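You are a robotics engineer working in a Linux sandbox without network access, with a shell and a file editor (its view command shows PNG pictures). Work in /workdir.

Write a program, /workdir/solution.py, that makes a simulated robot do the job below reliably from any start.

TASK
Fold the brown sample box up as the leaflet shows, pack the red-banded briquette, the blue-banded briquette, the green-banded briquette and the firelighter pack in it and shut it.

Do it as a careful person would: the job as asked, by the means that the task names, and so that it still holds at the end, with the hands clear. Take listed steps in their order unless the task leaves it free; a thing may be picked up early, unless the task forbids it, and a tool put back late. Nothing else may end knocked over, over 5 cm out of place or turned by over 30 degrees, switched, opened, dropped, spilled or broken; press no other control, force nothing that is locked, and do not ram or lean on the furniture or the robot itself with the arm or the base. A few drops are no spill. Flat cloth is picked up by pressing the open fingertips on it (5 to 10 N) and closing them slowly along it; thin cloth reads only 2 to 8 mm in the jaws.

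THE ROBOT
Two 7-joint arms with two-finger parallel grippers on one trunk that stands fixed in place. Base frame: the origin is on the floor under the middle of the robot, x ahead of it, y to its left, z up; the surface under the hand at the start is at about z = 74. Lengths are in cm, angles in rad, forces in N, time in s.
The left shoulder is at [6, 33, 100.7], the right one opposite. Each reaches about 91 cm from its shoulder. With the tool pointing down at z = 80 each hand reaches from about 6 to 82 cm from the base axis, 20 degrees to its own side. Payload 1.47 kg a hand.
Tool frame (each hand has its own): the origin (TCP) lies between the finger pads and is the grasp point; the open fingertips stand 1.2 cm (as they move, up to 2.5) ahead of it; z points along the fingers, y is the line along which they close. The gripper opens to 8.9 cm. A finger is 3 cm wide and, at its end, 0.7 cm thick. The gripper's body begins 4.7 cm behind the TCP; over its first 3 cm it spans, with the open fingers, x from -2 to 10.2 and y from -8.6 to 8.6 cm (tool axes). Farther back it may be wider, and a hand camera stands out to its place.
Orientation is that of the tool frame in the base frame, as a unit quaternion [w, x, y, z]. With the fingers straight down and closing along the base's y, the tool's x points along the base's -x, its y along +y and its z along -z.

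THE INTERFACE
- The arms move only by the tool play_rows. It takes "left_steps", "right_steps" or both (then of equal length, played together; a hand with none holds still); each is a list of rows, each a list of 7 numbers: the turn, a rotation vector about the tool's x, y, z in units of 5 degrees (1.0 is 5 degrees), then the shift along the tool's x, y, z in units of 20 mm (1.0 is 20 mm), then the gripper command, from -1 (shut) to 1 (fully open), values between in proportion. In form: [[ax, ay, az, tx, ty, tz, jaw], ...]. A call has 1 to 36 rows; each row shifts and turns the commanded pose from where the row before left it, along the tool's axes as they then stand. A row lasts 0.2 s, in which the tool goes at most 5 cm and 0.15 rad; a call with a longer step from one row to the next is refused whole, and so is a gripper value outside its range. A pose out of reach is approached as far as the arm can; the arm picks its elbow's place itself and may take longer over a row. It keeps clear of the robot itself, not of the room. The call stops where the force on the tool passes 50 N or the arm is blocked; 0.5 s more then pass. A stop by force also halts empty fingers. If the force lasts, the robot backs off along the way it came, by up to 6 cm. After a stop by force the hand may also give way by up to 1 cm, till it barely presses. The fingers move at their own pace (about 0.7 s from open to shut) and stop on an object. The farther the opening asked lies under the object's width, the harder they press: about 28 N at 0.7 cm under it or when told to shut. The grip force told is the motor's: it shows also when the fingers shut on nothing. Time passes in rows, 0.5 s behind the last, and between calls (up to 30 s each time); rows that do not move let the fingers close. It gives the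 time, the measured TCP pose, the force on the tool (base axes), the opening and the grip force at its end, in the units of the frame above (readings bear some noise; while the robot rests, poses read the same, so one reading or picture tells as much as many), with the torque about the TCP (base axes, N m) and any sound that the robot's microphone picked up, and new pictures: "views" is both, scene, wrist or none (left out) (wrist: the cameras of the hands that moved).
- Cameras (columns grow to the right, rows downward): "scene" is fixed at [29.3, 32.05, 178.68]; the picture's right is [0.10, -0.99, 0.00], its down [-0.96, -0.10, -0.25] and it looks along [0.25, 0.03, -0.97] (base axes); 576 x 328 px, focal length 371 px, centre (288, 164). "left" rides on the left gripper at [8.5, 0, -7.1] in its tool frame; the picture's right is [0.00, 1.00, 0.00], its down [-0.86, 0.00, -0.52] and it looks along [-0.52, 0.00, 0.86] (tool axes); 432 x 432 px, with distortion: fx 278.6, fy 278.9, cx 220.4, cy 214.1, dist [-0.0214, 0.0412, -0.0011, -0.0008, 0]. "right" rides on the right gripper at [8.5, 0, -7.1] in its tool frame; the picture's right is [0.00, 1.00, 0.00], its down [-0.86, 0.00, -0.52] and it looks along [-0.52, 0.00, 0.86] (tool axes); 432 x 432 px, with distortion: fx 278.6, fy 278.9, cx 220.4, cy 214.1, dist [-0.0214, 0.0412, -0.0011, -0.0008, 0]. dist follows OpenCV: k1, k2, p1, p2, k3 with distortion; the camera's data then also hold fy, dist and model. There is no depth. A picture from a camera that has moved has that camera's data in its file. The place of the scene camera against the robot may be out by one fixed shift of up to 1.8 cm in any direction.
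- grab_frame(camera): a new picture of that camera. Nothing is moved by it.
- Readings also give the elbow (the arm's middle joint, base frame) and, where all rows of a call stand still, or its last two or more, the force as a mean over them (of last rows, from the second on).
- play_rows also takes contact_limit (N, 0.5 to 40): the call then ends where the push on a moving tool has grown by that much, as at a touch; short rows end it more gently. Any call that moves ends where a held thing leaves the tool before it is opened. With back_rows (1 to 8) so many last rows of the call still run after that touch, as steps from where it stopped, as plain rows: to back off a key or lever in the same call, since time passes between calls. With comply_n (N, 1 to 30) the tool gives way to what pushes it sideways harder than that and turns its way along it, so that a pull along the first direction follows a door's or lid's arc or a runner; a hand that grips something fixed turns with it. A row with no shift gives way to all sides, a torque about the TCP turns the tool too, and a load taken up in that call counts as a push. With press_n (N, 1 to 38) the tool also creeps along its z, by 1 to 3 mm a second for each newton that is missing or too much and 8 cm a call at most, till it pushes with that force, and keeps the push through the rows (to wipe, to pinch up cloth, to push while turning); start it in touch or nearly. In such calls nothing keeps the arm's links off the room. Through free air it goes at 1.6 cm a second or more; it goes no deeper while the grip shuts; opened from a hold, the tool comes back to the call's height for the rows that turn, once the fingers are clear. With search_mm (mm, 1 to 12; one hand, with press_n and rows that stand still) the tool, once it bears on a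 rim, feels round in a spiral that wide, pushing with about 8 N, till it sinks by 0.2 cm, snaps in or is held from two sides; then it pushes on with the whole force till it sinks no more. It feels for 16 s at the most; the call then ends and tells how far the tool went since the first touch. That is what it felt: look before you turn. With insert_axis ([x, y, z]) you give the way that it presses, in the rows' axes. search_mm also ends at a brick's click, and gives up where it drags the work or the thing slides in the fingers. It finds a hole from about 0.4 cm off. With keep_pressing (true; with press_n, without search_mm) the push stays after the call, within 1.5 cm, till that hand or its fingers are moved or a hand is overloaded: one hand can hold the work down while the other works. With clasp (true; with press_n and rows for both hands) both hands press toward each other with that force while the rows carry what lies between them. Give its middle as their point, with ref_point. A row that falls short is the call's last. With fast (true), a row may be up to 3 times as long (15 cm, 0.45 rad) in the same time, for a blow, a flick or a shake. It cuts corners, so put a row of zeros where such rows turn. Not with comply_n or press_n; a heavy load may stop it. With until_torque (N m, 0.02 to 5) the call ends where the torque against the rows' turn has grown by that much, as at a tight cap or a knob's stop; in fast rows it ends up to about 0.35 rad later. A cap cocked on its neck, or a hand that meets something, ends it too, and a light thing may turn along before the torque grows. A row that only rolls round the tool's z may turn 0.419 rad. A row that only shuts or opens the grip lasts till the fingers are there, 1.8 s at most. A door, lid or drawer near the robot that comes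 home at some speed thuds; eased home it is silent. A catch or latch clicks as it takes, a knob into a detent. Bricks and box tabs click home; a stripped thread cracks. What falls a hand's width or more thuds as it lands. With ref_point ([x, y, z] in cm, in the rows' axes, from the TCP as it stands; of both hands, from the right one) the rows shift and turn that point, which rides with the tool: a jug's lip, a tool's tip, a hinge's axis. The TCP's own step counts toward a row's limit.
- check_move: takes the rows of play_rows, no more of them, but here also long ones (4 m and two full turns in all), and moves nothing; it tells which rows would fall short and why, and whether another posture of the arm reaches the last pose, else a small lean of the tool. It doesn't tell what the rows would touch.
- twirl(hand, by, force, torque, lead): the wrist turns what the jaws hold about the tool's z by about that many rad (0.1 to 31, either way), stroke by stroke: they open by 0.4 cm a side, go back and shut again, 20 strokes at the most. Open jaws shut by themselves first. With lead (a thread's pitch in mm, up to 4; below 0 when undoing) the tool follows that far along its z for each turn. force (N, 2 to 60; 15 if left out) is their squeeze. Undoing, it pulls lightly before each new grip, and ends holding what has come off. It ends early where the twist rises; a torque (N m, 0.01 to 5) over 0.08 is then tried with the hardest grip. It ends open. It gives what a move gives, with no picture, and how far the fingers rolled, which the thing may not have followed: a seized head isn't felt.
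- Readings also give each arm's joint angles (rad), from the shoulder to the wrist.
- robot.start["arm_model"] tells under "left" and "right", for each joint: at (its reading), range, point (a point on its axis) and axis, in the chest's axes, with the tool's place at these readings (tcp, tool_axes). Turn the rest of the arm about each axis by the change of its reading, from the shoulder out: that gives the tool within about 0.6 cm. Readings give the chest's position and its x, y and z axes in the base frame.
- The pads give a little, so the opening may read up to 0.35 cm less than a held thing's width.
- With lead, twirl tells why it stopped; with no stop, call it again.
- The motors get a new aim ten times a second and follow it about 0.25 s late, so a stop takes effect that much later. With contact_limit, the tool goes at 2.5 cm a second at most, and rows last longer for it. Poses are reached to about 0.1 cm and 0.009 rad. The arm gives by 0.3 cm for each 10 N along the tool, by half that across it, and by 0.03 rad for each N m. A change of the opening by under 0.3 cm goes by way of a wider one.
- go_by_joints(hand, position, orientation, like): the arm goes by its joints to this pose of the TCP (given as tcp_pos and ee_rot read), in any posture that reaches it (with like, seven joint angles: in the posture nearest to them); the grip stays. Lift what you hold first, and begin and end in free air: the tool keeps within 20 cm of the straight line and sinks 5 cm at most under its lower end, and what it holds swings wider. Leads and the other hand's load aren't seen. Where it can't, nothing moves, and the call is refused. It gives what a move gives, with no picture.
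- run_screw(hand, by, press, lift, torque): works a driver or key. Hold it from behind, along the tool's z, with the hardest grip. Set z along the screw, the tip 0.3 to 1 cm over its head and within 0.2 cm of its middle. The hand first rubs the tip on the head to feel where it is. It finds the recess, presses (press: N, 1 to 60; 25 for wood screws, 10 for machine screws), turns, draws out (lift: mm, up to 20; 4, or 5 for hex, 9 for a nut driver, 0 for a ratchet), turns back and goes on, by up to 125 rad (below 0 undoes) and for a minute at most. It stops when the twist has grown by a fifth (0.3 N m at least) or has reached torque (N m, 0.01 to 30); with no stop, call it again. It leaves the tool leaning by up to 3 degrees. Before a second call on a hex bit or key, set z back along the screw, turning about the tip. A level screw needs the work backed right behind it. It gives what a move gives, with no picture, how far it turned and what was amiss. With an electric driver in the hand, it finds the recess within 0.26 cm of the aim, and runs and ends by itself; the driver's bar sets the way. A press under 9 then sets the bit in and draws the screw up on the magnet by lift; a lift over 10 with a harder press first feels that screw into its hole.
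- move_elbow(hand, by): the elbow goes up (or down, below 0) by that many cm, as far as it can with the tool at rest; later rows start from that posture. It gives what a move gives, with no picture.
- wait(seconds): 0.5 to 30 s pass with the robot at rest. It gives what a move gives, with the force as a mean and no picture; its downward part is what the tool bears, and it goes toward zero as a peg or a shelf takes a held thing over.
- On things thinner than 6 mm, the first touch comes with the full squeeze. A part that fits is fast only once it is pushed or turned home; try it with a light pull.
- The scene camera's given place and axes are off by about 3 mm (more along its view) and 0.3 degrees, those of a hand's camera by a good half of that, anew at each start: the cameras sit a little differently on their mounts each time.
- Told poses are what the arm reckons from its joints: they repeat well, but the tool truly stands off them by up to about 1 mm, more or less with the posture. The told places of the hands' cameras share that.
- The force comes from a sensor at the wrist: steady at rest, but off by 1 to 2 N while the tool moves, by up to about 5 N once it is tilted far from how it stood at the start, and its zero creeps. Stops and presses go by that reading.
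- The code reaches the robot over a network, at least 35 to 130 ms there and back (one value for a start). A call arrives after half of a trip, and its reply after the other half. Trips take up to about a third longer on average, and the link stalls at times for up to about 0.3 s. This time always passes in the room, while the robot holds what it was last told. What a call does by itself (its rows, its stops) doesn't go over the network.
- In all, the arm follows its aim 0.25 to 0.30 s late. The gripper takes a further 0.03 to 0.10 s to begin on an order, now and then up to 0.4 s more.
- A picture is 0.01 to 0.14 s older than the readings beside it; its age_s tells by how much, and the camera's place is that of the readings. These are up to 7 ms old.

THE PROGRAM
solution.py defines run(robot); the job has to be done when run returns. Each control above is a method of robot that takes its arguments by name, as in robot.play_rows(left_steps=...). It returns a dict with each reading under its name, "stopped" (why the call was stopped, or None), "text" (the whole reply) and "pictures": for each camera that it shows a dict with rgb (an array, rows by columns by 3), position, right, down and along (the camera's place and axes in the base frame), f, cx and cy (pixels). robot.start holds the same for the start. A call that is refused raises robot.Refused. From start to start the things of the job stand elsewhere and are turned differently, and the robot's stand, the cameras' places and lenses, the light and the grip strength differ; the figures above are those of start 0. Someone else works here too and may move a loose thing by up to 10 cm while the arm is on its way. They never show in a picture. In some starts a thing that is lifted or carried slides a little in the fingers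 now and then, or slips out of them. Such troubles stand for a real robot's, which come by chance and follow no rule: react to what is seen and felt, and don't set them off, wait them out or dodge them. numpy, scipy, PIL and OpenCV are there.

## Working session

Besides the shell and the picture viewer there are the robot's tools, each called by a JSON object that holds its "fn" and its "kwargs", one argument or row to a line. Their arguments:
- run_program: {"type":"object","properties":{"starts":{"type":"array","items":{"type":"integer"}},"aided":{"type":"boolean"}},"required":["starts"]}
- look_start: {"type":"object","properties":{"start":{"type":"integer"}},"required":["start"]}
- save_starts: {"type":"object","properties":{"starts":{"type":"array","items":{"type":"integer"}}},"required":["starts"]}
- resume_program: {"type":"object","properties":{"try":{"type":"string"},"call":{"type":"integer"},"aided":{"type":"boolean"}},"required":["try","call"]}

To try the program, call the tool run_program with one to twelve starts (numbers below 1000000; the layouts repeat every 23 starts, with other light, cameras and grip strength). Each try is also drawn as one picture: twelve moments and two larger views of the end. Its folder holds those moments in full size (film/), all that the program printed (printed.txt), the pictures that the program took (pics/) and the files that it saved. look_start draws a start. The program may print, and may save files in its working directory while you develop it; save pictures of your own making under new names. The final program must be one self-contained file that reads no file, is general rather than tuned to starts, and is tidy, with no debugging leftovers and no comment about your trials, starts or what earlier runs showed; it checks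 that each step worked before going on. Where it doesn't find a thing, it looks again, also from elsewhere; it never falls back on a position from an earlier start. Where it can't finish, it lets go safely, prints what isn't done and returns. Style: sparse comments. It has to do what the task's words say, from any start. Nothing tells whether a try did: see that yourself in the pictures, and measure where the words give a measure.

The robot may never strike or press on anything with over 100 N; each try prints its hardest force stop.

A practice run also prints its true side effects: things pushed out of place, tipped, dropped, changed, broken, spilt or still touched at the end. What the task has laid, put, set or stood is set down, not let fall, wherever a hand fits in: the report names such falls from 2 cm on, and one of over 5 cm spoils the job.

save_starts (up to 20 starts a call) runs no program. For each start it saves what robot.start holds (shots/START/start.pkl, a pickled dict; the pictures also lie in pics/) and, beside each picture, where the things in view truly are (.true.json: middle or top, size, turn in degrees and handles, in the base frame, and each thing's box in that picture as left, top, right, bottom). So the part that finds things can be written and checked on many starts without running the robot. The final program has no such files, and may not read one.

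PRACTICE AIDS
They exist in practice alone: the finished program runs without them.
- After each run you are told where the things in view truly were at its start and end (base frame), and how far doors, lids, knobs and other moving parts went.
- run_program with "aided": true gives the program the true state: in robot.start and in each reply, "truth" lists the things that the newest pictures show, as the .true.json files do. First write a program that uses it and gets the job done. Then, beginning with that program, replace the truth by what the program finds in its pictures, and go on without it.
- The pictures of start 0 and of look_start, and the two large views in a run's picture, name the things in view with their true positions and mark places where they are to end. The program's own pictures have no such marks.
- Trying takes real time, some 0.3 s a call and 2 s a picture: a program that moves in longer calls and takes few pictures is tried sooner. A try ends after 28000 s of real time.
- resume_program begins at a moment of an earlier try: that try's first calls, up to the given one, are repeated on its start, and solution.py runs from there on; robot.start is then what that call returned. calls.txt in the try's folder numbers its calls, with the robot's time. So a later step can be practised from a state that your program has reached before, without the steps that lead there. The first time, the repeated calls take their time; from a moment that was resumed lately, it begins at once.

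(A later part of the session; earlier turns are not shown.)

{"fn": "run_program", "kwargs": {
  "starts": [5012,5013,5014,5015,5016,5017,5018,5019,5020,5021,5022,5023]
}}

```text
start 5012: the program ran to its end; ended at 1092 s after 586 calls; force stops 0; side effects: none; picture: runs/070_start5012/film.png
truly, at the start (base frame, cm): brown sample box middle [52.7, 6.5, 74.1], turned -59.0 degrees; red-banded briquette middle [55.1, 32.8, 75.7], turned 43.0 degrees; brown sample box inside top [52.8, 6.6, 74.3], turned -59.0 degrees; blue-banded briquette middle [44.8, 40.4, 75.7], turned -90.0 degrees; green-banded briquette middle [37.4, 31.2, 75.7], turned 71.0 degrees; firelighter pack middle [61.7, 41.2, 75.3], turned -174.0 degrees; brown sample box front wall middle [44.2, 1.4, 74.1], turned to -0.0 degrees (shut 90.0, open 0.0); brown sample box wall top middle [41.8, -0.1, 74.1], turned to -0.0 degrees (shut 90.0, open 0.0); brown sample box inner wall middle [39.5, -1.5, 74.1], turned to -0.0 degrees (shut 90.0, open 0.0); brown sample box right front ear middle [50.6, -9.5, 74.1], turned to -0.0 degrees (shut 90.0, open 0.0); brown sample box left front ear middle [37.6, 12.1, 74.1], turned to -0.0 degrees (shut 90.0, open 0.0); brown sample box right side middle [59.2, -4.3, 74.1], turned to 0.0 degrees (shut 90.0, open 0.0); brown sample box left side middle [46.2, 17.3, 74.1], turned to 0.0 degrees (shut 90.0, open 0.0); brown sample box back wall middle [61.1, 11.6, 74.1], turned to -0.0 degrees (shut 90.0, open 0.0); brown sample box right back ear middle [67.6, 0.7, 74.1], turned to 0.0 degrees (shut 90.0, open 0.0); brown sample box left back ear middle [54.6, 22.3, 74.1], turned to 0.0 degrees (shut 90.0, open 0.0)
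truly, at the end (base frame, cm): brown sample box middle [49.6, 8.7, 74.1], turned 91.0 degrees; red-banded briquette middle [49.5, 2.1, 76.1], turned 1.0 degrees; brown sample box inside top [49.4, 8.7, 74.3], turned 91.0 degrees; blue-banded briquette middle [49.4, 5.8, 76.1], turned -179.0 degrees; green-banded briquette middle [49.4, 9.4, 76.1], turned 1.0 degrees; firelighter pack middle [49.6, 14.7, 75.6], turned -179.0 degrees; folded green t-shirt middle [60.7, -27.0, 77.1], turned -89.0 degrees; brown sample box left lid wing middle [49.3, -1.0, 77.3], turned to 89.5 degrees (shut 90.0, open 0.0); brown sample box left side middle [49.7, -1.4, 76.6], turned to 89.6 degrees (shut 90.0, open 0.0); brown sample box left back ear middle [42.6, 1.2, 76.6], turned to 90.6 degrees (shut 90.0, open 0.0); folded green t-shirt middle [61.0, -26.6, 75.0], turned -91.0 degrees; brown sample box right lid wing middle [49.1, 18.4, 77.3], turned to 90.9 degrees (shut 90.0, open 0.0); brown sample box right side middle [49.4, 18.9, 76.6], turned to 89.6 degrees (shut 90.0, open 0.0); brown sample box lid middle [48.8, 8.7, 79.2], turned to 91.5 degrees (shut 90.0, open 0.0); brown sample box right back ear middle [42.4, 16.1, 76.6], turned to 90.6 degrees (shut 90.0, open 0.0); brown sample box back wall middle [42.0, 8.6, 76.6], turned to 87.5 degrees (shut 90.0, open 0.0)
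truly, parts that move: brown sample box front wall turns from 90 (shut) to 0 (open) degrees: -0 at the start, -0.3 to 90.6 on the way, 89.4 at the end; brown sample box wall top turns from 90 (shut) to 0 (open) degrees: -0 at the start, -0 to 95.3 on the way, 84.5 at the end; brown sample box inner wall turns from 90 (shut) to 0 (open) degrees: -0 at the start, -0 to 108.2 on the way, 94.6 at the end; brown sample box right front ear turns from 90 (shut) to 0 (open) degrees: -0 at the start, -78.9 to 144 on the way, 89.6 at the end; brown sample box left front ear turns from 90 (shut) to 0 (open) degrees: -0 at the start, -78.8 to 144.3 on the way, 89.6 at the end; brown sample box right side turns from 90 (shut) to 0 (open) degrees: 0 at the start, 0 to 161.2 on the way, 89.6 at the end; brown sample box left side turns from 90 (shut) to 0 (open) degrees: 0 at the start, 0 to 161.4 on the way, 89.6 at the end; brown sample box back wall turns from 90 (shut) to 0 (open) degrees: -0 at the start, -0.1 to 87.5 on the way, 87.5 at the end

start 5013: the program ran to its end; ended at 907 s after 499 calls; force stops 0; side effects: none; picture: runs/070_start5013/film.png
truly, at the start (base frame, cm): brown sample box middle [52.7, 20.4, 74.1], turned -100.0 degrees; red-banded briquette middle [44.2, 49.6, 75.7], turned -73.0 degrees; brown sample box inside top [52.9, 20.3, 74.3], turned -100.0 degrees; blue-banded briquette middle [54.1, 54.0, 75.7], turned -64.0 degrees; green-banded briquette middle [57.1, 41.9, 75.7], turned -2.0 degrees; firelighter pack middle [67.5, 42.1, 75.3], turned 82.0 degrees; brown sample box right front ear middle [40.7, 9.7, 74.1], turned to -0.0 degrees (shut 90.0, open 0.0); brown sample box right side middle [50.5, 7.9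, 74.1], turned to 0.0 degrees (shut 90.0, open 0.0); brown sample box left front ear middle [45.1, 34.5, 74.1], turned to -0.0 degrees (shut 90.0, open 0.0); brown sample box front wall middle [43.0, 22.1, 74.1], turned to -0.0 degrees (shut 90.0, open 0.0); brown sample box wall top middle [40.3, 22.6, 74.1], turned to -0.0 degrees (shut 90.0, open 0.0); brown sample box inner wall middle [37.6, 23.0, 74.1], turned to -0.0 degrees (shut 90.0, open 0.0); brown sample box right back ear middle [60.2, 6.3, 74.1], turned to 0.0 degrees (shut 90.0, open 0.0); brown sample box left side middle [54.9, 32.8, 74.1], turned to 0.0 degrees (shut 90.0, open 0.0); folded green t-shirt middle [60.7, -17.0, 77.1], turned -89.0 degrees; brown sample box back wall middle [62.5, 18.7, 74.1], turned to -0.0 degrees (shut 90.0, open 0.0)
truly, at the end (base frame, cm): brown sample box middle [49.2, 18.6, 74.1], turned 90.0 degrees; red-banded briquette middle [49.3, 12.1, 76.1], turned -179.0 degrees; brown sample box inside top [49.0, 18.6, 74.3], turned 90.0 degrees; blue-banded briquette middle [49.1, 15.7, 76.1], turned 1.0 degrees; green-banded briquette middle [49.1, 19.2, 76.1], turned 1.0 degrees; firelighter pack middle [49.3, 24.7, 75.6], turned 0.0 degrees; folded green t-shirt middle [60.7, -17.0, 77.1], turned -89.0 degrees; brown sample box left lid wing middle [48.9, 8.8, 77.3], turned to 89.2 degrees (shut 90.0, open 0.0); brown sample box left side middle [49.3, 8.4, 76.6], turned to 89.6 degrees (shut 90.0, open 0.0); brown sample box left back ear middle [42.2, 11.1, 76.6], turned to 90.1 degrees (shut 90.0, open 0.0); folded green t-shirt middle [61.0, -16.5, 75.0], turned -91.0 degrees; brown sample box right lid wing middle [48.8, 28.2, 77.3], turned to 90.2 degrees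 (shut 90.0, open 0.0); brown sample box right side middle [49.1, 28.7, 76.6], turned to 89.6 degrees (shut 90.0, open 0.0); brown sample box right back ear middle [42.1, 25.9, 76.6], turned to 90.2 degrees (shut 90.0, open 0.0); brown sample box lid middle [48.5, 18.5, 79.2], turned to 91.6 degrees (shut 90.0, open 0.0); brown sample box back wall middle [41.7, 18.5, 76.6], turned to 87.4 degrees (shut 90.0, open 0.0)
truly, parts that move: brown sample box right front ear turns from 90 (shut) to 0 (open) degrees: -0 at the start, -77.9 to 150.6 on the way, 89.6 at the end; brown sample box right side turns from 90 (shut) to 0 (open) degrees: 0 at the start, 0 to 160.8 on the way, 89.6 at the end; brown sample box left front ear turns from 90 (shut) to 0 (open) degrees: -0 at the start, -78.8 to 145.1 on the way, 89.6 at the end; brown sample box front wall turns from 90 (shut) to 0 (open) degrees: -0 at the start, -0.2 to 90.6 on the way, 89.4 at the end; brown sample box wall top turns from 90 (shut) to 0 (open) degrees: -0 at the start, -0 to 96.8 on the way, 85.7 at the end; brown sample box inner wall turns from 90 (shut) to 0 (open) degrees: -0 at the start, -0 to 109.3 on the way, 93.4 at the end; brown sample box right back ear turns from 90 (shut) to 0 (open) degrees: 0 at the start, -77.8 to 168.9 on the way, 90.2 at the end; brown sample box left side turns from 90 (shut) to 0 (open) degrees: 0 at the start, 0 to 161.3 on the way, 89.6 at the end

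start 5014: the program ran to its end; ended at 900 s after 485 calls; force stops 0; side effects: none; picture: runs/070_start5014/film.png
truly, at the start (base frame, cm): brown sample box middle [54.4, 17.6, 74.1], turned -95.0 degrees; red-banded briquette middle [46.5, 36.4, 75.7], turned -24.0 degrees; brown sample box inside top [54.5, 17.6, 74.3], turned -95.0 degrees; blue-banded briquette middle [53.5, 46.5, 75.7], turned -35.0 degrees; green-banded briquette middle [66.4, 36.1, 75.7], turned -9.0 degrees; firelighter pack middle [70.2, 46.2, 75.3], turned -40.0 degrees; brown sample box right front ear middle [43.3, 6.0, 74.1], turned to -0.0 degrees (shut 90.0, open 0.0); brown sample box left front ear middle [45.5, 31.1, 74.1], turned to -0.0 degrees (shut 90.0, open 0.0); brown sample box right side middle [53.2, 5.1, 74.1], turned to 0.0 degrees (shut 90.0, open 0.0); brown sample box inner wall middle [39.0, 19.0, 74.1], turned to -0.0 degrees (shut 90.0, open 0.0); brown sample box wall top middle [41.8, 18.8, 74.1], turned to -0.0 degrees (shut 90.0, open 0.0); brown sample box front wall middle [44.5, 18.5, 74.1], turned to -0.0 degrees (shut 90.0, open 0.0); brown sample box left side middle [55.5, 30.2, 74.1], turned to 0.0 degrees (shut 90.0, open 0.0); brown sample box right back ear middle [63.0, 4.2, 74.1], turned to 0.0 degrees (shut 90.0, open 0.0); brown sample box back wall middle [64.2, 16.7, 74.1], turned to -0.0 degrees (shut 90.0, open 0.0)
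truly, at the end (base frame, cm): brown sample box middle [49.9, 13.6, 74.1], turned 91.0 degrees; red-banded briquette middle [49.7, 7.3, 76.0], turned 1.0 degrees; brown sample box inside top [49.7, 13.6, 74.3], turned 91.0 degrees; blue-banded briquette middle [49.8, 10.7, 76.0], turned 1.0 degrees; green-banded briquette middle [49.8, 14.3, 76.1], turned 0.0 degrees; firelighter pack middle [50.2, 19.7, 75.6], turned 1.0 degrees; brown sample box left lid wing middle [49.6, 3.9, 77.2], turned to 90.7 degrees (shut 90.0, open 0.0); brown sample box left side middle [50.0, 3.5, 76.6], turned to 89.6 degrees (shut 90.0, open 0.0); folded green t-shirt middle [65.7, -22.0, 77.1], turned -89.0 degrees; brown sample box left back ear middle [42.9, 6.1, 76.6], turned to 90.0 degrees (shut 90.0, open 0.0); folded green t-shirt middle [66.0, -21.6, 75.0], turned -91.0 degrees; brown sample box right lid wing middle [49.4, 23.3, 77.2], turned to 90.0 degrees (shut 90.0, open 0.0); brown sample box right side middle [49.8, 23.8, 76.6], turned to 89.8 degrees (shut 90.0, open 0.0); brown sample box lid middle [49.2, 13.6, 79.1], turned to 92.1 degrees (shut 90.0, open 0.0); brown sample box back wall middle [42.4, 13.5, 76.6], turned to 87.4 degrees (shut 90.0, open 0.0); brown sample box right back ear middle [42.7, 20.9, 76.6], turned to 90.0 degrees (shut 90.0, open 0.0)
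truly, parts that move: brown sample box right front ear turns from 90 (shut) to 0 (open) degrees: -0 at the start, -78.9 to 144.7 on the way, 89.6 at the end; brown sample box left front ear turns from 90 (shut) to 0 (open) degrees: -0 at the start, -78.7 to 147.3 on the way, 89.6 at the end; brown sample box right side turns from 90 (shut) to 0 (open) degrees: 0 at the start, 0 to 161.2 on the way, 89.8 at the end; brown sample box inner wall turns from 90 (shut) to 0 (open) degrees: -0 at the start, -0 to 109.6 on the way, 94 at the end; brown sample box wall top turns from 90 (shut) to 0 (open) degrees: -0 at the start, -0 to 96.8 on the way, 85.1 at the end; brown sample box front wall turns from 90 (shut) to 0 (open) degrees: -0 at the start, -0.4 to 90.6 on the way, 89.4 at the end; brown sample box left side turns from 90 (shut) to 0 (open) degrees: 0 at the start, 0 to 161.1 on the way, 89.6 at the end; brown sample box right back ear turns from 90 (shut) to 0 (open) degrees: 0 at the start, -78.8 to 170.1 on the way, 90 at the end

start 5015: the program ran to its end; ended at 883 s after 485 calls; force stops 0; side effects: none; picture: runs/070_start5015/film.png
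truly, at the start (base frame, cm): brown sample box middle [43.4, 14.3, 74.1], turned -88.0 degrees; red-banded briquette middle [45.7, 33.5, 75.7], turned -168.0 degrees; brown sample box inside top [43.6, 14.3, 74.3], turned -88.0 degrees; blue-banded briquette middle [41.9, 40.3, 75.7], turned 3.0 degrees; green-banded briquette middle [55.9, 43.3, 75.7], turned -123.0 degrees; firelighter pack middle [69.2, 38.3, 75.3], turned -142.0 degrees; brown sample box right side middle [44.0, 1.7, 74.1], turned to 0.0 degrees (shut 90.0, open 0.0); brown sample box right back ear middle [53.8, 2.1, 74.1], turned to 0.0 degrees (shut 90.0, open 0.0); brown sample box right front ear middle [34.0, 1.3, 74.1], turned to -0.0 degrees (shut 90.0, open 0.0); brown sample box back wall middle [53.3, 14.7, 74.1], turned to -0.0 degrees (shut 90.0, open 0.0); brown sample box front wall middle [33.6, 13.9, 74.1], turned to -0.0 degrees (shut 90.0, open 0.0); brown sample box right lid wing middle [63.4, 3.6, 74.1], turned to 0.0 degrees (shut 90.0, open 0.0); brown sample box wall top middle [30.8, 13.8, 74.1], turned to -0.0 degrees (shut 90.0, open 0.0); brown sample box lid middle [62.7, 15.1, 74.1], turned to -0.0 degrees (shut 90.0, open 0.0); brown sample box inner wall middle [28.1, 13.6, 74.1], turned to -0.0 degrees (shut 90.0, open 0.0); brown sample box left side middle [42.9, 26.9, 74.1], turned to 0.0 degrees (shut 90.0, open 0.0)
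truly, at the end (base frame, cm): brown sample box middle [49.7, 8.9, 74.1], turned 90.0 degrees; red-banded briquette middle [49.9, 2.3, 76.1], turned -179.0 degrees; brown sample box inside top [49.6, 8.9, 74.3], turned 90.0 degrees; blue-banded briquette middle [49.7, 6.1, 76.1], turned 0.0 degrees; green-banded briquette middle [49.6, 9.8, 76.1], turned -180.0 degrees; firelighter pack middle [49.7, 15.3, 75.6], turned -180.0 degrees; folded green t-shirt middle [60.7, -27.0, 77.1], turned -89.0 degrees; brown sample box left lid wing middle [49.4, -0.8, 77.3], turned to 91.3 degrees (shut 90.0, open 0.0); brown sample box left side middle [49.8, -1.3, 76.6], turned to 89.5 degrees (shut 90.0, open 0.0); brown sample box left back ear middle [42.7, 1.4, 76.6], turned to 89.4 degrees (shut 90.0, open 0.0); folded green t-shirt middle [61.0, -26.6, 75.0], turned -91.0 degrees; brown sample box right lid wing middle [49.3, 18.5, 77.3], turned to 90.6 degrees (shut 90.0, open 0.0); brown sample box right side middle [49.7, 19.0, 76.6], turned to 89.6 degrees (shut 90.0, open 0.0); brown sample box right back ear middle [42.6, 16.2, 76.6], turned to 89.4 degrees (shut 90.0, open 0.0); brown sample box lid middle [49.0, 8.8, 79.2], turned to 91.4 degrees (shut 90.0, open 0.0); brown sample box back wall middle [42.2, 8.8, 76.6], turned to 87.3 degrees (shut 90.0, open 0.0)
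truly, parts that move: brown sample box right side turns from 90 (shut) to 0 (open) degrees: 0 at the start, 0 to 161.2 on the way, 89.6 at the end; brown sample box right back ear turns from 90 (shut) to 0 (open) degrees: 0 at the start, -78.9 to 168.3 on the way, 89.4 at the end; brown sample box right front ear turns from 90 (shut) to 0 (open) degrees: -0 at the start, -78.8 to 146.2 on the way, 89.6 at the end; brown sample box back wall turns from 90 (shut) to 0 (open) degrees: -0 at the start, -0.2 to 87.3 on the way, 87.3 at the end; brown sample box front wall turns from 90 (shut) to 0 (open) degrees: -0 at the start, -0.4 to 90.6 on the way, 89.4 at the end; brown sample box right lid wing turns from 90 (shut) to 0 (open) degrees: 0 at the start, 0 to 166.7 on the way, 90.6 at the end; brown sample box wall top turns from 90 (shut) to 0 (open) degrees: -0 at the start, -0 to 97.6 on the way, 86.6 at the end; brown sample box lid turns from 90 (shut) to 0 (open) degrees: -0 at the start, -2.1 to 92.2 on the way, 91.4 at the end

start 5016: the program ran to its end; ended at 1007 s after 553 calls; force stops 0; side effects: none; picture: runs/070_start5016/film.png
truly, at the start (base frame, cm): brown sample box middle [52.2, 15.7, 74.1], turned -70.0 degrees; red-banded briquette middle [39.8, 41.2, 75.7], turned -179.0 degrees; brown sample box inside top [52.4, 15.8, 74.3], turned -70.0 degrees; blue-banded briquette middle [51.2, 45.8, 75.7], turned -114.0 degrees; green-banded briquette middle [55.3, 37.3, 75.7], turned -2.0 degrees; firelighter pack middle [69.2, 44.4, 75.3], turned 160.0 degrees; brown sample box right front ear middle [47.1, 0.5, 74.1], turned to -0.0 degrees (shut 90.0, open 0.0); brown sample box right side middle [56.5, 3.9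, 74.1], turned to 0.0 degrees (shut 90.0, open 0.0); brown sample box front wall middle [42.9, 12.3, 74.1], turned to -0.0 degrees (shut 90.0, open 0.0); brown sample box wall top middle [40.3, 11.4, 74.1], turned to -0.0 degrees (shut 90.0, open 0.0); brown sample box inner wall middle [37.7, 10.4, 74.1], turned to -0.0 degrees (shut 90.0, open 0.0); brown sample box right back ear middle [65.8, 7.3, 74.1], turned to 0.0 degrees (shut 90.0, open 0.0); folded green t-shirt middle [60.7, -22.0, 77.1], turned -89.0 degrees; brown sample box back wall middle [61.5, 19.1, 74.1], turned to -0.0 degrees (shut 90.0, open 0.0); brown sample box left front ear middle [38.5, 24.1, 74.1], turned to -0.0 degrees (shut 90.0, open 0.0); folded green t-shirt middle [61.0, -21.6, 75.0], turned -91.0 degrees
truly, at the end (base frame, cm): brown sample box middle [49.6, 13.6, 74.1], turned 91.0 degrees; red-banded briquette middle [50.0, 7.1, 76.0], turned -178.0 degrees; brown sample box inside top [49.5, 13.6, 74.3], turned 91.0 degrees; blue-banded briquette middle [49.7, 10.6, 76.0], turned -178.0 degrees; green-banded briquette middle [49.5, 14.1, 76.1], turned 2.0 degrees; firelighter pack middle [49.6, 19.6, 75.6], turned -179.0 degrees; folded green t-shirt middle [60.7, -22.0, 77.1], turned -89.0 degrees; brown sample box left lid wing middle [49.5, 4.0, 77.3], turned to 91.2 degrees (shut 90.0, open 0.0); brown sample box left side middle [49.9, 3.5, 76.6], turned to 89.6 degrees (shut 90.0, open 0.0); brown sample box left back ear middle [42.7, 6.0, 76.6], turned to 89.5 degrees (shut 90.0, open 0.0); folded green t-shirt middle [61.0, -21.6, 75.0], turned -91.0 degrees; brown sample box right lid wing middle [49.0, 23.3, 77.3], turned to 90.5 degrees (shut 90.0, open 0.0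); brown sample box right side middle [49.4, 23.8, 76.6], turned to 89.6 degrees (shut 90.0, open 0.0); brown sample box right back ear middle [42.4, 20.9, 76.6], turned to 89.6 degrees (shut 90.0, open 0.0); brown sample box back wall middle [42.1, 13.4, 76.6], turned to 87.3 degrees (shut 90.0, open 0.0); brown sample box lid middle [48.9, 13.6, 79.2], turned to 91.4 degrees (shut 90.0, open 0.0)
truly, parts that move: brown sample box right front ear turns from 90 (shut) to 0 (open) degrees: -0 at the start, -78.5 to 148.1 on the way, 89.6 at the end; brown sample box right side turns from 90 (shut) to 0 (open) degrees: 0 at the start, 0 to 161 on the way, 89.6 at the end; brown sample box front wall turns from 90 (shut) to 0 (open) degrees: -0 at the start, -0.2 to 90.6 on the way, 89.4 at the end; brown sample box wall top turns from 90 (shut) to 0 (open) degrees: -0 at the start, -0 to 96.8 on the way, 85.8 at the end; brown sample box inner wall turns from 90 (shut) to 0 (open) degrees: -0 at the start, -0 to 107.6 on the way, 93.4 at the end; brown sample box right back ear turns from 90 (shut) to 0 (open) degrees: 0 at the start, -78.5 to 168.2 on the way, 89.6 at the end; brown sample box back wall turns from 90 (shut) to 0 (open) degrees: -0 at the start, -0.1 to 87.3 on the way, 87.3 at the end; brown sample box left front ear turns from 90 (shut) to 0 (open) degrees: -0 at the start, -78.9 to 145.4 on the way, 89.6 at the end

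start 5017: the program ran to its end; ended at 992 s after 540 calls; force stops 0; side effects: none; picture: runs/070_start5017/film.png
truly, at the start (base frame, cm): brown sample box middle [57.8, 9.8, 74.1], turned -63.0 degrees; red-banded briquette middle [65.9, 44.3, 75.7], turned -70.0 degrees; brown sample box inside top [58.0, 9.9, 74.3], turned -63.0 degrees; blue-banded briquette middle [48.4, 53.2, 75.7], turned -37.0 degrees; green-banded briquette middle [39.6, 32.9, 75.7], turned 89.0 degrees; firelighter pack middle [47.4, 31.1, 75.3], turned 115.0 degrees; brown sample box inner wall middle [44.1, 2.7, 74.1], turned to -0.0 degrees (shut 90.0, open 0.0); brown sample box wall top middle [46.6, 4.0, 74.1], turned to -0.0 degrees (shut 90.0, open 0.0); brown sample box front wall middle [49.0, 5.3, 74.1], turned to -0.0 degrees (shut 90.0, open 0.0); brown sample box right front ear middle [54.7, -6.0, 74.1], turned to -0.0 degrees (shut 90.0, open 0.0); brown sample box left front ear middle [43.1, 16.4, 74.1], turned to -0.0 degrees (shut 90.0, open 0.0); brown sample box right side middle [63.6, -1.4, 74.1], turned to 0.0 degrees (shut 90.0, open 0.0); brown sample box left side middle [52.0, 21.0, 74.1], turned to 0.0 degrees (shut 90.0, open 0.0); brown sample box back wall middle [66.6, 14.4, 74.1], turned to -0.0 degrees (shut 90.0, open 0.0); brown sample box right back ear middle [72.3, 3.2, 74.1], turned to 0.0 degrees (shut 90.0, open 0.0); folded green t-shirt middle [60.7, -27.0, 77.1], turned -89.0 degrees
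truly, at the end (base frame, cm): brown sample box middle [49.7, 8.8, 74.1], turned 91.0 degrees; red-banded briquette middle [49.6, 2.3, 76.1], turned 1.0 degrees; brown sample box inside top [49.5, 8.8, 74.3], turned 91.0 degrees; blue-banded briquette middle [49.5, 5.8, 76.1], turned 1.0 degrees; green-banded briquette middle [49.3, 10.0, 76.1], turned -179.0 degrees; firelighter pack middle [49.7, 15.1, 75.6], turned -179.0 degrees; folded green t-shirt middle [60.7, -27.0, 77.1], turned -89.0 degrees; brown sample box left lid wing middle [49.4, -0.9, 77.3], turned to 90.5 degrees (shut 90.0, open 0.0); brown sample box left side middle [49.8, -1.4, 76.6], turned to 89.5 degrees (shut 90.0, open 0.0); brown sample box left back ear middle [42.6, 1.3, 76.6], turned to 89.4 degrees (shut 90.0, open 0.0); folded green t-shirt middle [61.0, -26.5, 75.0], turned -91.0 degrees; brown sample box right lid wing middle [49.2, 18.4, 77.3], turned to 90.7 degrees (shut 90.0, open 0.0); brown sample box right side middle [49.6, 18.9, 76.6], turned to 89.5 degrees (shut 90.0, open 0.0); brown sample box right back ear middle [42.5, 16.1, 76.6], turned to 89.4 degrees (shut 90.0, open 0.0); brown sample box lid middle [48.9, 8.8, 79.2], turned to 91.4 degrees (shut 90.0, open 0.0); brown sample box back wall middle [42.1, 8.7, 76.6], turned to 87.3 degrees (shut 90.0, open 0.0)
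truly, parts that move: brown sample box inner wall turns from 90 (shut) to 0 (open) degrees: -0 at the start, -0 to 107.9 on the way, 93.5 at the end; brown sample box wall top turns from 90 (shut) to 0 (open) degrees: -0 at the start, -0 to 97.4 on the way, 85.6 at the end; brown sample box front wall turns from 90 (shut) to 0 (open) degrees: -0 at the start, -0.2 to 90.6 on the way, 89.4 at the end; brown sample box right front ear turns from 90 (shut) to 0 (open) degrees: -0 at the start, -78.9 to 145.7 on the way, 89.6 at the end; brown sample box left front ear turns from 90 (shut) to 0 (open) degrees: -0 at the start, -78.8 to 144.6 on the way, 89.6 at the end; brown sample box right side turns from 90 (shut) to 0 (open) degrees: 0 at the start, 0 to 161.1 on the way, 89.5 at the end; brown sample box left side turns from 90 (shut) to 0 (open) degrees: 0 at the start, 0 to 161.4 on the way, 89.5 at the end; brown sample box back wall turns from 90 (shut) to 0 (open) degrees: -0 at the start, -0.1 to 87.3 on the way, 87.3 at the end

start 5018: the program ran to its end; ended at 982 s after 540 calls; force stops 0; side effects: none; picture: runs/070_start5018/film.png
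truly, at the start (base frame, cm): brown sample box middle [53.1, 6.2, 74.1], turned -108.0 degrees; red-banded briquette middle [47.2, 29.8, 75.7], turned -3.0 degrees; brown sample box inside top [53.2, 6.2, 74.3], turned -108.0 degrees; blue-banded briquette middle [40.9, 45.5, 75.7], turned 52.0 degrees; green-banded briquette middle [63.8, 30.6, 75.7], turned -13.0 degrees; firelighter pack middle [50.7, 43.2, 75.3], turned 96.0 degrees; brown sample box right front ear middle [39.7, -2.7, 74.1], turned to -0.0 degrees (shut 90.0, open 0.0); brown sample box wall top middle [41.0, 10.1, 74.1], turned to -0.0 degrees (shut 90.0, open 0.0); brown sample box front wall middle [43.6, 9.2, 74.1], turned to -0.0 degrees (shut 90.0, open 0.0); brown sample box inner wall middle [38.4, 10.9, 74.1], turned to 0.0 degrees (shut 90.0, open 0.0); brown sample box right side middle [49.2, -5.8, 74.1], turned to 0.0 degrees (shut 90.0, open 0.0); brown sample box left front ear middle [47.4, 21.3, 74.1], turned to -0.0 degrees (shut 90.0, open 0.0); brown sample box right back ear middle [58.6, -8.8, 74.1], turned to 0.0 degrees (shut 90.0, open 0.0); brown sample box back wall middle [62.5, 3.2, 74.1], turned to -0.0 degrees (shut 90.0, open 0.0); brown sample box left side middle [56.9, 18.2, 74.1], turned to 0.0 degrees (shut 90.0, open 0.0); brown sample box left back ear middle [66.2, 15.2, 74.1], turned to 0.0 degrees (shut 90.0, open 0.0)
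truly, at the end (base frame, cm): brown sample box middle [50.2, 8.6, 74.1], turned 90.0 degrees; red-banded briquette middle [50.0, 2.0, 76.1], turned 1.0 degrees; brown sample box inside top [50.0, 8.6, 74.3], turned 90.0 degrees; blue-banded briquette middle [50.0, 5.9, 76.0], turned 1.0 degrees; green-banded briquette middle [50.1, 9.4, 76.0], turned 1.0 degrees; firelighter pack middle [50.4, 15.1, 75.6], turned 0.0 degrees; folded green t-shirt middle [60.7, -27.0, 77.1], turned -89.0 degrees; brown sample box left lid wing middle [49.8, -1.1, 77.3], turned to 90.4 degrees (shut 90.0, open 0.0); brown sample box left side middle [50.2, -1.5, 76.6], turned to 90.0 degrees (shut 90.0, open 0.0); brown sample box left back ear middle [43.2, 1.2, 76.6], turned to 90.6 degrees (shut 90.0, open 0.0); folded green t-shirt middle [61.0, -26.5, 75.0], turned -91.0 degrees; brown sample box right lid wing middle [49.7, 18.3, 77.3], turned to 90.8 degrees (shut 90.0, open 0.0); brown sample box right side middle [50.1, 18.8, 76.6], turned to 89.7 degrees (shut 90.0, open 0.0); brown sample box right back ear middle [43.1, 16.0, 76.6], turned to 90.6 degrees (shut 90.0, open 0.0); brown sample box lid middle [49.4, 8.6, 79.2], turned to 91.4 degrees (shut 90.0, open 0.0); brown sample box back wall middle [42.6, 8.6, 76.6], turned to 87.4 degrees (shut 90.0, open 0.0)
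truly, parts that move: brown sample box right front ear turns from 90 (shut) to 0 (open) degrees: -0 at the start, -78.8 to 146.9 on the way, 89.6 at the end; brown sample box wall top turns from 90 (shut) to 0 (open) degrees: -0 at the start, -0 to 95.7 on the way, 85 at the end; brown sample box front wall turns from 90 (shut) to 0 (open) degrees: -0 at the start, -0.2 to 90.6 on the way, 89.4 at the end; brown sample box inner wall turns from 90 (shut) to 0 (open) degrees: 0 at the start, 0 to 106.3 on the way, 94.1 at the end; brown sample box right side turns from 90 (shut) to 0 (open) degrees: 0 at the start, 0 to 161.1 on the way, 89.7 at the end; brown sample box left front ear turns from 90 (shut) to 0 (open) degrees: -0 at the start, -78.9 to 145.6 on the way, 89.6 at the end; brown sample box right back ear turns from 90 (shut) to 0 (open) degrees: 0 at the start, -78.7 to 169.2 on the way, 90.6 at the end; brown sample box back wall turns from 90 (shut) to 0 (open) degrees: -0 at the start, -0.1 to 87.4 on the way, 87.4 at the end

start 5019: the program ran to its end; ended at 915 s after 501 calls; force stops 0; side effects: none; picture: runs/070_start5019/film.png
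truly, at the start (base frame, cm): brown sample box middle [53.7, 6.8, 74.1], turned -96.0 degrees; red-banded briquette middle [41.2, 46.7, 75.7], turned 137.0 degrees; brown sample box inside top [53.8, 6.8, 74.3], turned -96.0 degrees; blue-banded briquette middle [70.8, 41.6, 75.7], turned -82.0 degrees; green-banded briquette middle [52.3, 36.7, 75.7], turned 144.0 degrees; firelighter pack middle [62.9, 47.1, 75.3], turned -75.0 degrees; brown sample box front wall middle [43.8, 7.8, 74.1], turned to -0.0 degrees (shut 90.0, open 0.0); brown sample box wall top middle [41.1, 8.1, 74.1], turned to -0.0 degrees (shut 90.0, open 0.0); brown sample box inner wall middle [38.3, 8.3, 74.1], turned to -0.0 degrees (shut 90.0, open 0.0); brown sample box right front ear middle [42.5, -4.7, 74.1], turned to -0.0 degrees (shut 90.0, open 0.0); brown sample box left front ear middle [45.0, 20.3, 74.1], turned to -0.0 degrees (shut 90.0, open 0.0); brown sample box right side middle [52.4, -5.7, 74.1], turned to 0.0 degrees (shut 90.0, open 0.0); brown sample box left side middle [54.9, 19.4, 74.1], turned to 0.0 degrees (shut 90.0, open 0.0); brown sample box back wall middle [63.5, 5.8, 74.1], turned to -0.0 degrees (shut 90.0, open 0.0); brown sample box right back ear middle [62.2, -6.7, 74.1], turned to 0.0 degrees (shut 90.0, open 0.0); brown sample box left back ear middle [64.7, 18.4, 74.1], turned to 0.0 degrees (shut 90.0, open 0.0)
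truly, at the end (base frame, cm): brown sample box middle [49.6, 8.5, 74.1], turned 91.0 degrees; red-banded briquette middle [49.8, 1.6, 76.1], turned -179.0 degrees; brown sample box inside top [49.4, 8.5, 74.3], turned 91.0 degrees; blue-banded briquette middle [49.5, 5.2, 76.1], turned 1.0 degrees; green-banded briquette middle [49.2, 9.0, 76.1], turned -179.0 degrees; firelighter pack middle [49.6, 15.0, 75.6], turned 1.0 degrees; folded green t-shirt middle [60.7, -27.0, 77.1], turned -89.0 degrees; brown sample box left lid wing middle [49.4, -1.2, 77.2], turned to 89.8 degrees (shut 90.0, open 0.0); brown sample box left side middle [49.8, -1.6, 76.6], turned to 89.6 degrees (shut 90.0, open 0.0); brown sample box left back ear middle [42.7, 1.0, 76.6], turned to 89.4 degrees (shut 90.0, open 0.0); folded green t-shirt middle [61.0, -26.6, 75.0], turned -91.0 degrees; brown sample box right lid wing middle [49.0, 18.2, 77.2], turned to 90.2 degrees (shut 90.0, open 0.0); brown sample box right side middle [49.4, 18.7, 76.6], turned to 89.6 degrees (shut 90.0, open 0.0); brown sample box right back ear middle [42.4, 15.8, 76.6], turned to 89.4 degrees (shut 90.0, open 0.0); brown sample box back wall middle [42.1, 8.4, 76.6], turned to 87.4 degrees (shut 90.0, open 0.0); brown sample box lid middle [48.9, 8.5, 79.0], turned to 92.6 degrees (shut 90.0, open 0.0)
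truly, parts that move: brown sample box front wall turns from 90 (shut) to 0 (open) degrees: -0 at the start, -0.3 to 90.6 on the way, 89.4 at the end; brown sample box wall top turns from 90 (shut) to 0 (open) degrees: -0 at the start, -0 to 97.6 on the way, 85.3 at the end; brown sample box inner wall turns from 90 (shut) to 0 (open) degrees: -0 at the start, -0 to 109.9 on the way, 93.8 at the end; brown sample box right front ear turns from 90 (shut) to 0 (open) degrees: -0 at the start, -78.9 to 145.3 on the way, 89.6 at the end; brown sample box left front ear turns from 90 (shut) to 0 (open) degrees: -0 at the start, -78.9 to 145.5 on the way, 89.6 at the end; brown sample box right side turns from 90 (shut) to 0 (open) degrees: 0 at the start, 0 to 161.2 on the way, 89.6 at the end; brown sample box left side turns from 90 (shut) to 0 (open) degrees: 0 at the start, 0 to 161.5 on the way, 89.6 at the end; brown sample box back wall turns from 90 (shut) to 0 (open) degrees: -0 at the start, -0.1 to 90.6 on the way, 87.4 at the end

start 5020: the program ran to its end; ended at 1029 s after 571 calls; force stops 0; side effects: none; picture: runs/070_start5020/film.png
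truly, at the start (base frame, cm): brown sample box middle [47.6, 15.9, 74.1], turned -111.0 degrees; red-banded briquette middle [41.8, 37.1, 75.7], turned 142.0 degrees; brown sample box inside top [47.8, 15.9, 74.3], turned -111.0 degrees; blue-banded briquette middle [53.6, 53.5, 75.7], turned 2.0 degrees; green-banded briquette middle [62.3, 59.4, 75.7], turned 178.0 degrees; firelighter pack middle [62.1, 40.7, 75.3], turned -23.0 degrees; brown sample box right front ear middle [33.8, 7.7, 74.1], turned to -0.0 degrees (shut 90.0, open 0.0); brown sample box right side middle [43.1, 4.1, 74.1], turned to 0.0 degrees (shut 90.0, open 0.0); brown sample box front wall middle [38.4, 19.4, 74.1], turned to -0.0 degrees (shut 90.0, open 0.0); brown sample box left front ear middle [42.8, 31.3, 74.1], turned to -0.0 degrees (shut 90.0, open 0.0); brown sample box wall top middle [35.8, 20.4, 74.1], turned to -0.0 degrees (shut 90.0, open 0.0); brown sample box inner wall middle [33.2, 21.4, 74.1], turned to -0.0 degrees (shut 90.0, open 0.0); brown sample box right back ear middle [52.3, 0.7, 74.1], turned to 0.0 degrees (shut 90.0, open 0.0); brown sample box back wall middle [56.8, 12.4, 74.1], turned to -0.0 degrees (shut 90.0, open 0.0); brown sample box left side middle [52.1, 27.7, 74.1], turned to 0.0 degrees (shut 90.0, open 0.0); brown sample box right lid wing middle [61.8, -1.8, 74.1], turned to 0.0 degrees (shut 90.0, open 0.0)
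truly, at the end (base frame, cm): brown sample box middle [49.6, 13.6, 74.1], turned 91.0 degrees; red-banded briquette middle [49.9, 6.8, 76.1], turned -179.0 degrees; brown sample box inside top [49.5, 13.6, 74.3], turned 91.0 degrees; blue-banded briquette middle [49.7, 10.5, 76.0], turned 2.0 degrees; green-banded briquette middle [49.6, 14.0, 76.0], turned -178.0 degrees; firelighter pack middle [49.6, 20.0, 75.6], turned 1.0 degrees; folded green t-shirt middle [60.7, -22.0, 77.1], turned -89.0 degrees; brown sample box left lid wing middle [49.4, 3.9, 77.3], turned to 89.6 degrees (shut 90.0, open 0.0); brown sample box left side middle [49.8, 3.4, 76.6], turned to 89.6 degrees (shut 90.0, open 0.0); brown sample box left back ear middle [42.7, 6.0, 76.6], turned to 89.9 degrees (shut 90.0, open 0.0); folded green t-shirt middle [61.0, -21.6, 75.0], turned -91.0 degrees; brown sample box right lid wing middle [49.0, 23.2, 77.3], turned to 91.1 degrees (shut 90.0, open 0.0); brown sample box right side middle [49.4, 23.7, 76.6], turned to 89.6 degrees (shut 90.0, open 0.0); brown sample box right back ear middle [42.4, 20.9, 76.6], turned to 90.0 degrees (shut 90.0, open 0.0); brown sample box lid middle [48.9, 13.6, 79.1], turned to 92.0 degrees (shut 90.0, open 0.0); brown sample box back wall middle [42.1, 13.4, 76.6], turned to 87.4 degrees (shut 90.0, open 0.0)
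truly, parts that move: brown sample box right front ear turns from 90 (shut) to 0 (open) degrees: -0 at the start, -78.2 to 143.8 on the way, 89.6 at the end; brown sample box right side turns from 90 (shut) to 0 (open) degrees: 0 at the start, 0 to 160.9 on the way, 89.6 at the end; brown sample box front wall turns from 90 (shut) to 0 (open) degrees: -0 at the start, -0.3 to 90.6 on the way, 89.4 at the end; brown sample box left front ear turns from 90 (shut) to 0 (open) degrees: -0 at the start, -78.9 to 146.3 on the way, 89.6 at the end; brown sample box wall top turns from 90 (shut) to 0 (open) degrees: -0 at the start, -0 to 96.7 on the way, 86.2 at the end; brown sample box inner wall turns from 90 (shut) to 0 (open) degrees: -0 at the start, -0 to 109.6 on the way, 92.9 at the end; brown sample box right back ear turns from 90 (shut) to 0 (open) degrees: 0 at the start, -78.1 to 168.7 on the way, 90 at the end; brown sample box back wall turns from 90 (shut) to 0 (open) degrees: -0 at the start, -0.1 to 87.4 on the way, 87.4 at the end

start 5021: the program ran to its end; ended at 965 s after 525 calls; force stops 0; side effects: none; picture: runs/070_start5021/film.png
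truly, at the start (base frame, cm): brown sample box middle [53.3, 24.1, 74.1], turned -57.0 degrees; red-banded briquette middle [42.2, 57.7, 75.7], turned 113.0 degrees; brown sample box inside top [53.4, 24.2, 74.3], turned -57.0 degrees; blue-banded briquette middle [57.1, 50.9, 75.7], turned 162.0 degrees; green-banded briquette middle [42.1, 45.2, 75.7], turned -94.0 degrees; firelighter pack middle [69.5, 56.7, 75.3], turned 10.0 degrees; brown sample box right front ear middle [51.7, 8.1, 74.1], turned to -0.0 degrees (shut 90.0, open 0.0); brown sample box inner wall middle [40.3, 15.7, 74.1], turned to -0.0 degrees (shut 90.0, open 0.0); brown sample box wall top middle [42.6, 17.2, 74.1], turned to -0.0 degrees (shut 90.0, open 0.0); brown sample box front wall middle [45.0, 18.7, 74.1], turned to -0.0 degrees (shut 90.0, open 0.0); brown sample box right side middle [60.1, 13.5, 74.1], turned to 0.0 degrees (shut 90.0, open 0.0); folded green t-shirt middle [60.7, -17.0, 77.1], turned -89.0 degrees; brown sample box left back ear middle [54.7, 40.0, 74.1], turned to 0.0 degrees (shut 90.0, open 0.0); folded green t-shirt middle [61.0, -16.6, 75.0], turned -91.0 degrees; brown sample box left side middle [46.4, 34.7, 74.1], turned to 0.0 degrees (shut 90.0, open 0.0); brown sample box left lid wing middle [63.4, 44.4, 74.1], turned to 0.0 degrees (shut 90.0, open 0.0)
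truly, at the end (base frame, cm): brown sample box middle [49.7, 18.8, 74.1], turned 90.0 degrees; red-banded briquette middle [49.9, 12.4, 76.1], turned 0.0 degrees; brown sample box inside top [49.6, 18.8, 74.3], turned 90.0 degrees; blue-banded briquette middle [49.9, 16.0, 76.1], turned -180.0 degrees; green-banded briquette middle [49.7, 19.6, 76.1], turned 180.0 degrees; firelighter pack middle [49.8, 25.2, 75.6], turned 0.0 degrees; folded green t-shirt middle [60.7, -17.0, 77.1], turned -89.0 degrees; brown sample box left lid wing middle [49.4, 9.2, 77.3], turned to 90.6 degrees (shut 90.0, open 0.0); brown sample box left side middle [49.8, 8.7, 76.6], turned to 89.6 degrees (shut 90.0, open 0.0); brown sample box left back ear middle [42.7, 11.4, 76.6], turned to 90.1 degrees (shut 90.0, open 0.0); folded green t-shirt middle [61.0, -16.6, 75.0], turned -91.0 degrees; brown sample box right lid wing middle [49.3, 28.5, 77.3], turned to 90.3 degrees (shut 90.0, open 0.0); brown sample box right side middle [49.7, 29.0, 76.6], turned to 89.6 degrees (shut 90.0, open 0.0); brown sample box right back ear middle [42.6, 26.2, 76.6], turned to 90.2 degrees (shut 90.0, open 0.0); brown sample box lid middle [49.0, 18.8, 79.1], turned to 91.8 degrees (shut 90.0, open 0.0); brown sample box back wall middle [42.2, 18.8, 76.6], turned to 87.4 degrees (shut 90.0, open 0.0)
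truly, parts that move: brown sample box right front ear turns from 90 (shut) to 0 (open) degrees: -0 at the start, -78.4 to 142.3 on the way, 89.6 at the end; brown sample box inner wall turns from 90 (shut) to 0 (open) degrees: -0 at the start, -0 to 105.4 on the way, 93.2 at the end; brown sample box wall top turns from 90 (shut) to 0 (open) degrees: -0 at the start, -0 to 96.6 on the way, 86 at the end; brown sample box front wall turns from 90 (shut) to 0 (open) degrees: -0 at the start, -0.4 to 90.6 on the way, 89.4 at the end; brown sample box right side turns from 90 (shut) to 0 (open) degrees: 0 at the start, 0 to 161 on the way, 89.6 at the end; brown sample box left back ear turns from 90 (shut) to 0 (open) degrees: 0 at the start, -78.8 to 167.5 on the way, 90.1 at the end; brown sample box left side turns from 90 (shut) to 0 (open) degrees: 0 at the start, 0 to 161.3 on the way, 89.6 at the end; brown sample box left lid wing turns from 90 (shut) to 0 (open) degrees: 0 at the start, 0 to 166.2 on the way, 90.6 at the end

start 5022: the program ran to its end; ended at 982 s after 548 calls; force stops 0; side effects: none; picture: runs/070_start5022/film.png
truly, at the start (base frame, cm): brown sample box middle [54.7, 13.3, 74.1], turned -125.0 degrees; red-banded briquette middle [42.4, 40.1, 75.7], turned 172.0 degrees; brown sample box inside top [54.9, 13.2, 74.3], turned -125.0 degrees; blue-banded briquette middle [44.6, 49.5, 75.7], turned 17.0 degrees; green-banded briquette middle [62.6, 56.6, 75.7], turned 106.0 degrees; firelighter pack middle [66.0, 43.2, 75.3], turned -90.0 degrees; brown sample box right side middle [47.5, 2.9, 74.1], turned to 0.0 degrees (shut 90.0, open 0.0); brown sample box right front ear middle [39.3, 8.7, 74.1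], turned to -0.0 degrees (shut 90.0, open 0.0); brown sample box right back ear middle [55.5, -2.7, 74.1], turned to 0.0 degrees (shut 90.0, open 0.0); brown sample box front wall middle [46.6, 19.0, 74.1], turned to -0.0 degrees (shut 90.0, open 0.0); brown sample box back wall middle [62.8, 7.6, 74.1], turned to 0.0 degrees (shut 90.0, open 0.0); brown sample box wall top middle [44.4, 20.6, 74.1], turned to 0.0 degrees (shut 90.0, open 0.0); brown sample box right lid wing middle [64.0, -7.4, 74.1], turned to 0.0 degrees (shut 90.0, open 0.0); brown sample box inner wall middle [42.1, 22.1, 74.1], turned to 0.0 degrees (shut 90.0, open 0.0); brown sample box left front ear middle [53.8, 29.3, 74.1], turned to -0.0 degrees (shut 90.0, open 0.0); brown sample box lid middle [70.4, 2.2, 74.1], turned to 0.0 degrees (shut 90.0, open 0.0)
truly, at the end (base frame, cm): brown sample box middle [49.7, 13.6, 74.1], turned 91.0 degrees; red-banded briquette middle [49.6, 6.2, 76.1], turned -179.0 degrees; brown sample box inside top [49.6, 13.6, 74.3], turned 91.0 degrees; blue-banded briquette middle [49.8, 10.4, 76.1], turned 1.0 degrees; green-banded briquette middle [49.5, 14.2, 76.1], turned 1.0 degrees; firelighter pack middle [49.7, 19.8, 75.6], turned -179.0 degrees; folded green t-shirt middle [60.7, -22.0, 77.1], turned -89.0 degrees; brown sample box left lid wing middle [49.5, 3.9, 77.3], turned to 89.7 degrees (shut 90.0, open 0.0); brown sample box left side middle [49.9, 3.5, 76.6], turned to 89.6 degrees (shut 90.0, open 0.0); brown sample box left back ear middle [42.8, 6.1, 76.6], turned to 89.9 degrees (shut 90.0, open 0.0); folded green t-shirt middle [61.0, -21.5, 75.0], turned -91.0 degrees; brown sample box right lid wing middle [49.2, 23.3, 77.3],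 turned to 90.7 degrees (shut 90.0, open 0.0); brown sample box right side middle [49.6, 23.8, 76.6], turned to 89.6 degrees (shut 90.0, open 0.0); brown sample box right back ear middle [42.6, 20.9, 76.6], turned to 90.0 degrees (shut 90.0, open 0.0); brown sample box lid middle [49.0, 13.6, 79.1], turned to 91.7 degrees (shut 90.0, open 0.0); brown sample box back wall middle [42.2, 13.5, 76.6], turned to 87.4 degrees (shut 90.0, open 0.0)
truly, parts that move: brown sample box right side turns from 90 (shut) to 0 (open) degrees: 0 at the start, 0 to 161 on the way, 89.6 at the end; brown sample box right front ear turns from 90 (shut) to 0 (open) degrees: -0 at the start, -78.6 to 145 on the way, 89.6 at the end; brown sample box right back ear turns from 90 (shut) to 0 (open) degrees: 0 at the start, -78.5 to 168.2 on the way, 90 at the end; brown sample box front wall turns from 90 (shut) to 0 (open) degrees: -0 at the start, -0.4 to 90.6 on the way, 89.4 at the end; brown sample box back wall turns from 90 (shut) to 0 (open) degrees: 0 at the start, -0.1 to 87.4 on the way, 87.4 at the end; brown sample box wall top turns from 90 (shut) to 0 (open) degrees: 0 at the start, 0 to 96.8 on the way, 85.5 at the end; brown sample box right lid wing turns from 90 (shut) to 0 (open) degrees: 0 at the start, 0 to 166.7 on the way, 90.7 at the end; brown sample box inner wall turns from 90 (shut) to 0 (open) degrees: 0 at the start, 0 to 107 on the way, 93.7 at the end

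start 5023: the program ran to its end; ended at 919 s after 503 calls; force stops 0; side effects: none; picture: runs/070_start5023/film.png
truly, at the start (base frame, cm): brown sample box middle [55.3, 6.0, 74.1], turned -117.0 degrees; red-banded briquette middle [41.4, 36.1, 75.7], turned 53.0 degrees; brown sample box inside top [55.4, 5.9, 74.3], turned -117.0 degrees; blue-banded briquette middle [41.5, 49.7, 75.7], turned 172.0 degrees; green-banded briquette middle [59.5, 30.5, 75.7], turned 5.0 degrees; firelighter pack middle [52.8, 39.7, 75.3], turned 95.0 degrees; brown sample box right front ear middle [40.7, -0.8, 74.1], turned to -0.0 degrees (shut 90.0, open 0.0); brown sample box front wall middle [46.5, 10.4, 74.1], turned to -0.0 degrees (shut 90.0, open 0.0); brown sample box right side middle [49.6, -5.3, 74.1], turned to 0.0 degrees (shut 90.0, open 0.0); brown sample box wall top middle [44.0, 11.7, 74.1], turned to 0.0 degrees (shut 90.0, open 0.0); brown sample box inner wall middle [41.5, 12.9, 74.1], turned to 0.0 degrees (shut 90.0, open 0.0); brown sample box right back ear middle [58.3, -9.7, 74.1], turned to 0.0 degrees (shut 90.0, open 0.0); brown sample box back wall middle [64.1, 1.5, 74.1], turned to -0.0 degrees (shut 90.0, open 0.0); brown sample box left front ear middle [52.1, 21.7, 74.1], turned to -0.0 degrees (shut 90.0, open 0.0); brown sample box left side middle [61.0, 17.2, 74.1], turned to 0.0 degrees (shut 90.0, open 0.0); brown sample box left back ear middle [69.7, 12.7, 74.1], turned to 0.0 degrees (shut 90.0, open 0.0)
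truly, at the end (base frame, cm): brown sample box middle [49.7, 8.8, 74.1], turned 90.0 degrees; red-banded briquette middle [49.7, 2.2, 76.1], turned 0.0 degrees; brown sample box inside top [49.6, 8.8, 74.3], turned 90.0 degrees; blue-banded briquette middle [49.6, 5.8, 76.1], turned 180.0 degrees; green-banded briquette middle [49.7, 9.3, 76.1], turned 0.0 degrees; firelighter pack middle [49.8, 15.0, 75.6], turned 0.0 degrees; folded green t-shirt middle [60.7, -27.0, 77.1], turned -89.0 degrees; brown sample box left lid wing middle [49.3, -0.9, 77.3], turned to 91.3 degrees (shut 90.0, open 0.0); brown sample box left side middle [49.7, -1.4, 76.6], turned to 89.6 degrees (shut 90.0, open 0.0); brown sample box left back ear middle [42.7, 1.4, 76.6], turned to 90.4 degrees (shut 90.0, open 0.0); folded green t-shirt middle [61.0, -26.5, 75.0], turned -91.0 degrees; brown sample box right lid wing middle [49.4, 18.5, 77.3], turned to 90.1 degrees (shut 90.0, open 0.0); brown sample box right side middle [49.8, 18.9, 76.6], turned to 90.0 degrees (shut 90.0, open 0.0); brown sample box right back ear middle [42.7, 16.2, 76.6], turned to 90.4 degrees (shut 90.0, open 0.0); brown sample box lid middle [49.0, 8.8, 79.1], turned to 91.7 degrees (shut 90.0, open 0.0); brown sample box back wall middle [42.2, 8.8, 76.6], turned to 87.4 degrees (shut 90.0, open 0.0)
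truly, parts that move: brown sample box right front ear turns from 90 (shut) to 0 (open) degrees: -0 at the start, -78.8 to 141.4 on the way, 89.6 at the end; brown sample box front wall turns from 90 (shut) to 0 (open) degrees: -0 at the start, -0.2 to 90.5 on the way, 89.4 at the end; brown sample box right side turns from 90 (shut) to 0 (open) degrees: 0 at the start, 0 to 161.2 on the way, 90 at the end; brown sample box wall top turns from 90 (shut) to 0 (open) degrees: 0 at the start, 0 to 97.3 on the way, 85.4 at the end; brown sample box inner wall turns from 90 (shut) to 0 (open) degrees: 0 at the start, 0 to 106.2 on the way, 93.8 at the end; brown sample box right back ear turns from 90 (shut) to 0 (open) degrees: 0 at the start, -78.9 to 168.5 on the way, 90.4 at the end; brown sample box back wall turns from 90 (shut) to 0 (open) degrees: -0 at the start, -0.1 to 87.4 on the way, 87.4 at the end; brown sample box left front ear turns from 90 (shut) to 0 (open) degrees: -0 at the start, -78.8 to 145.9 on the way, 89.6 at the end
```

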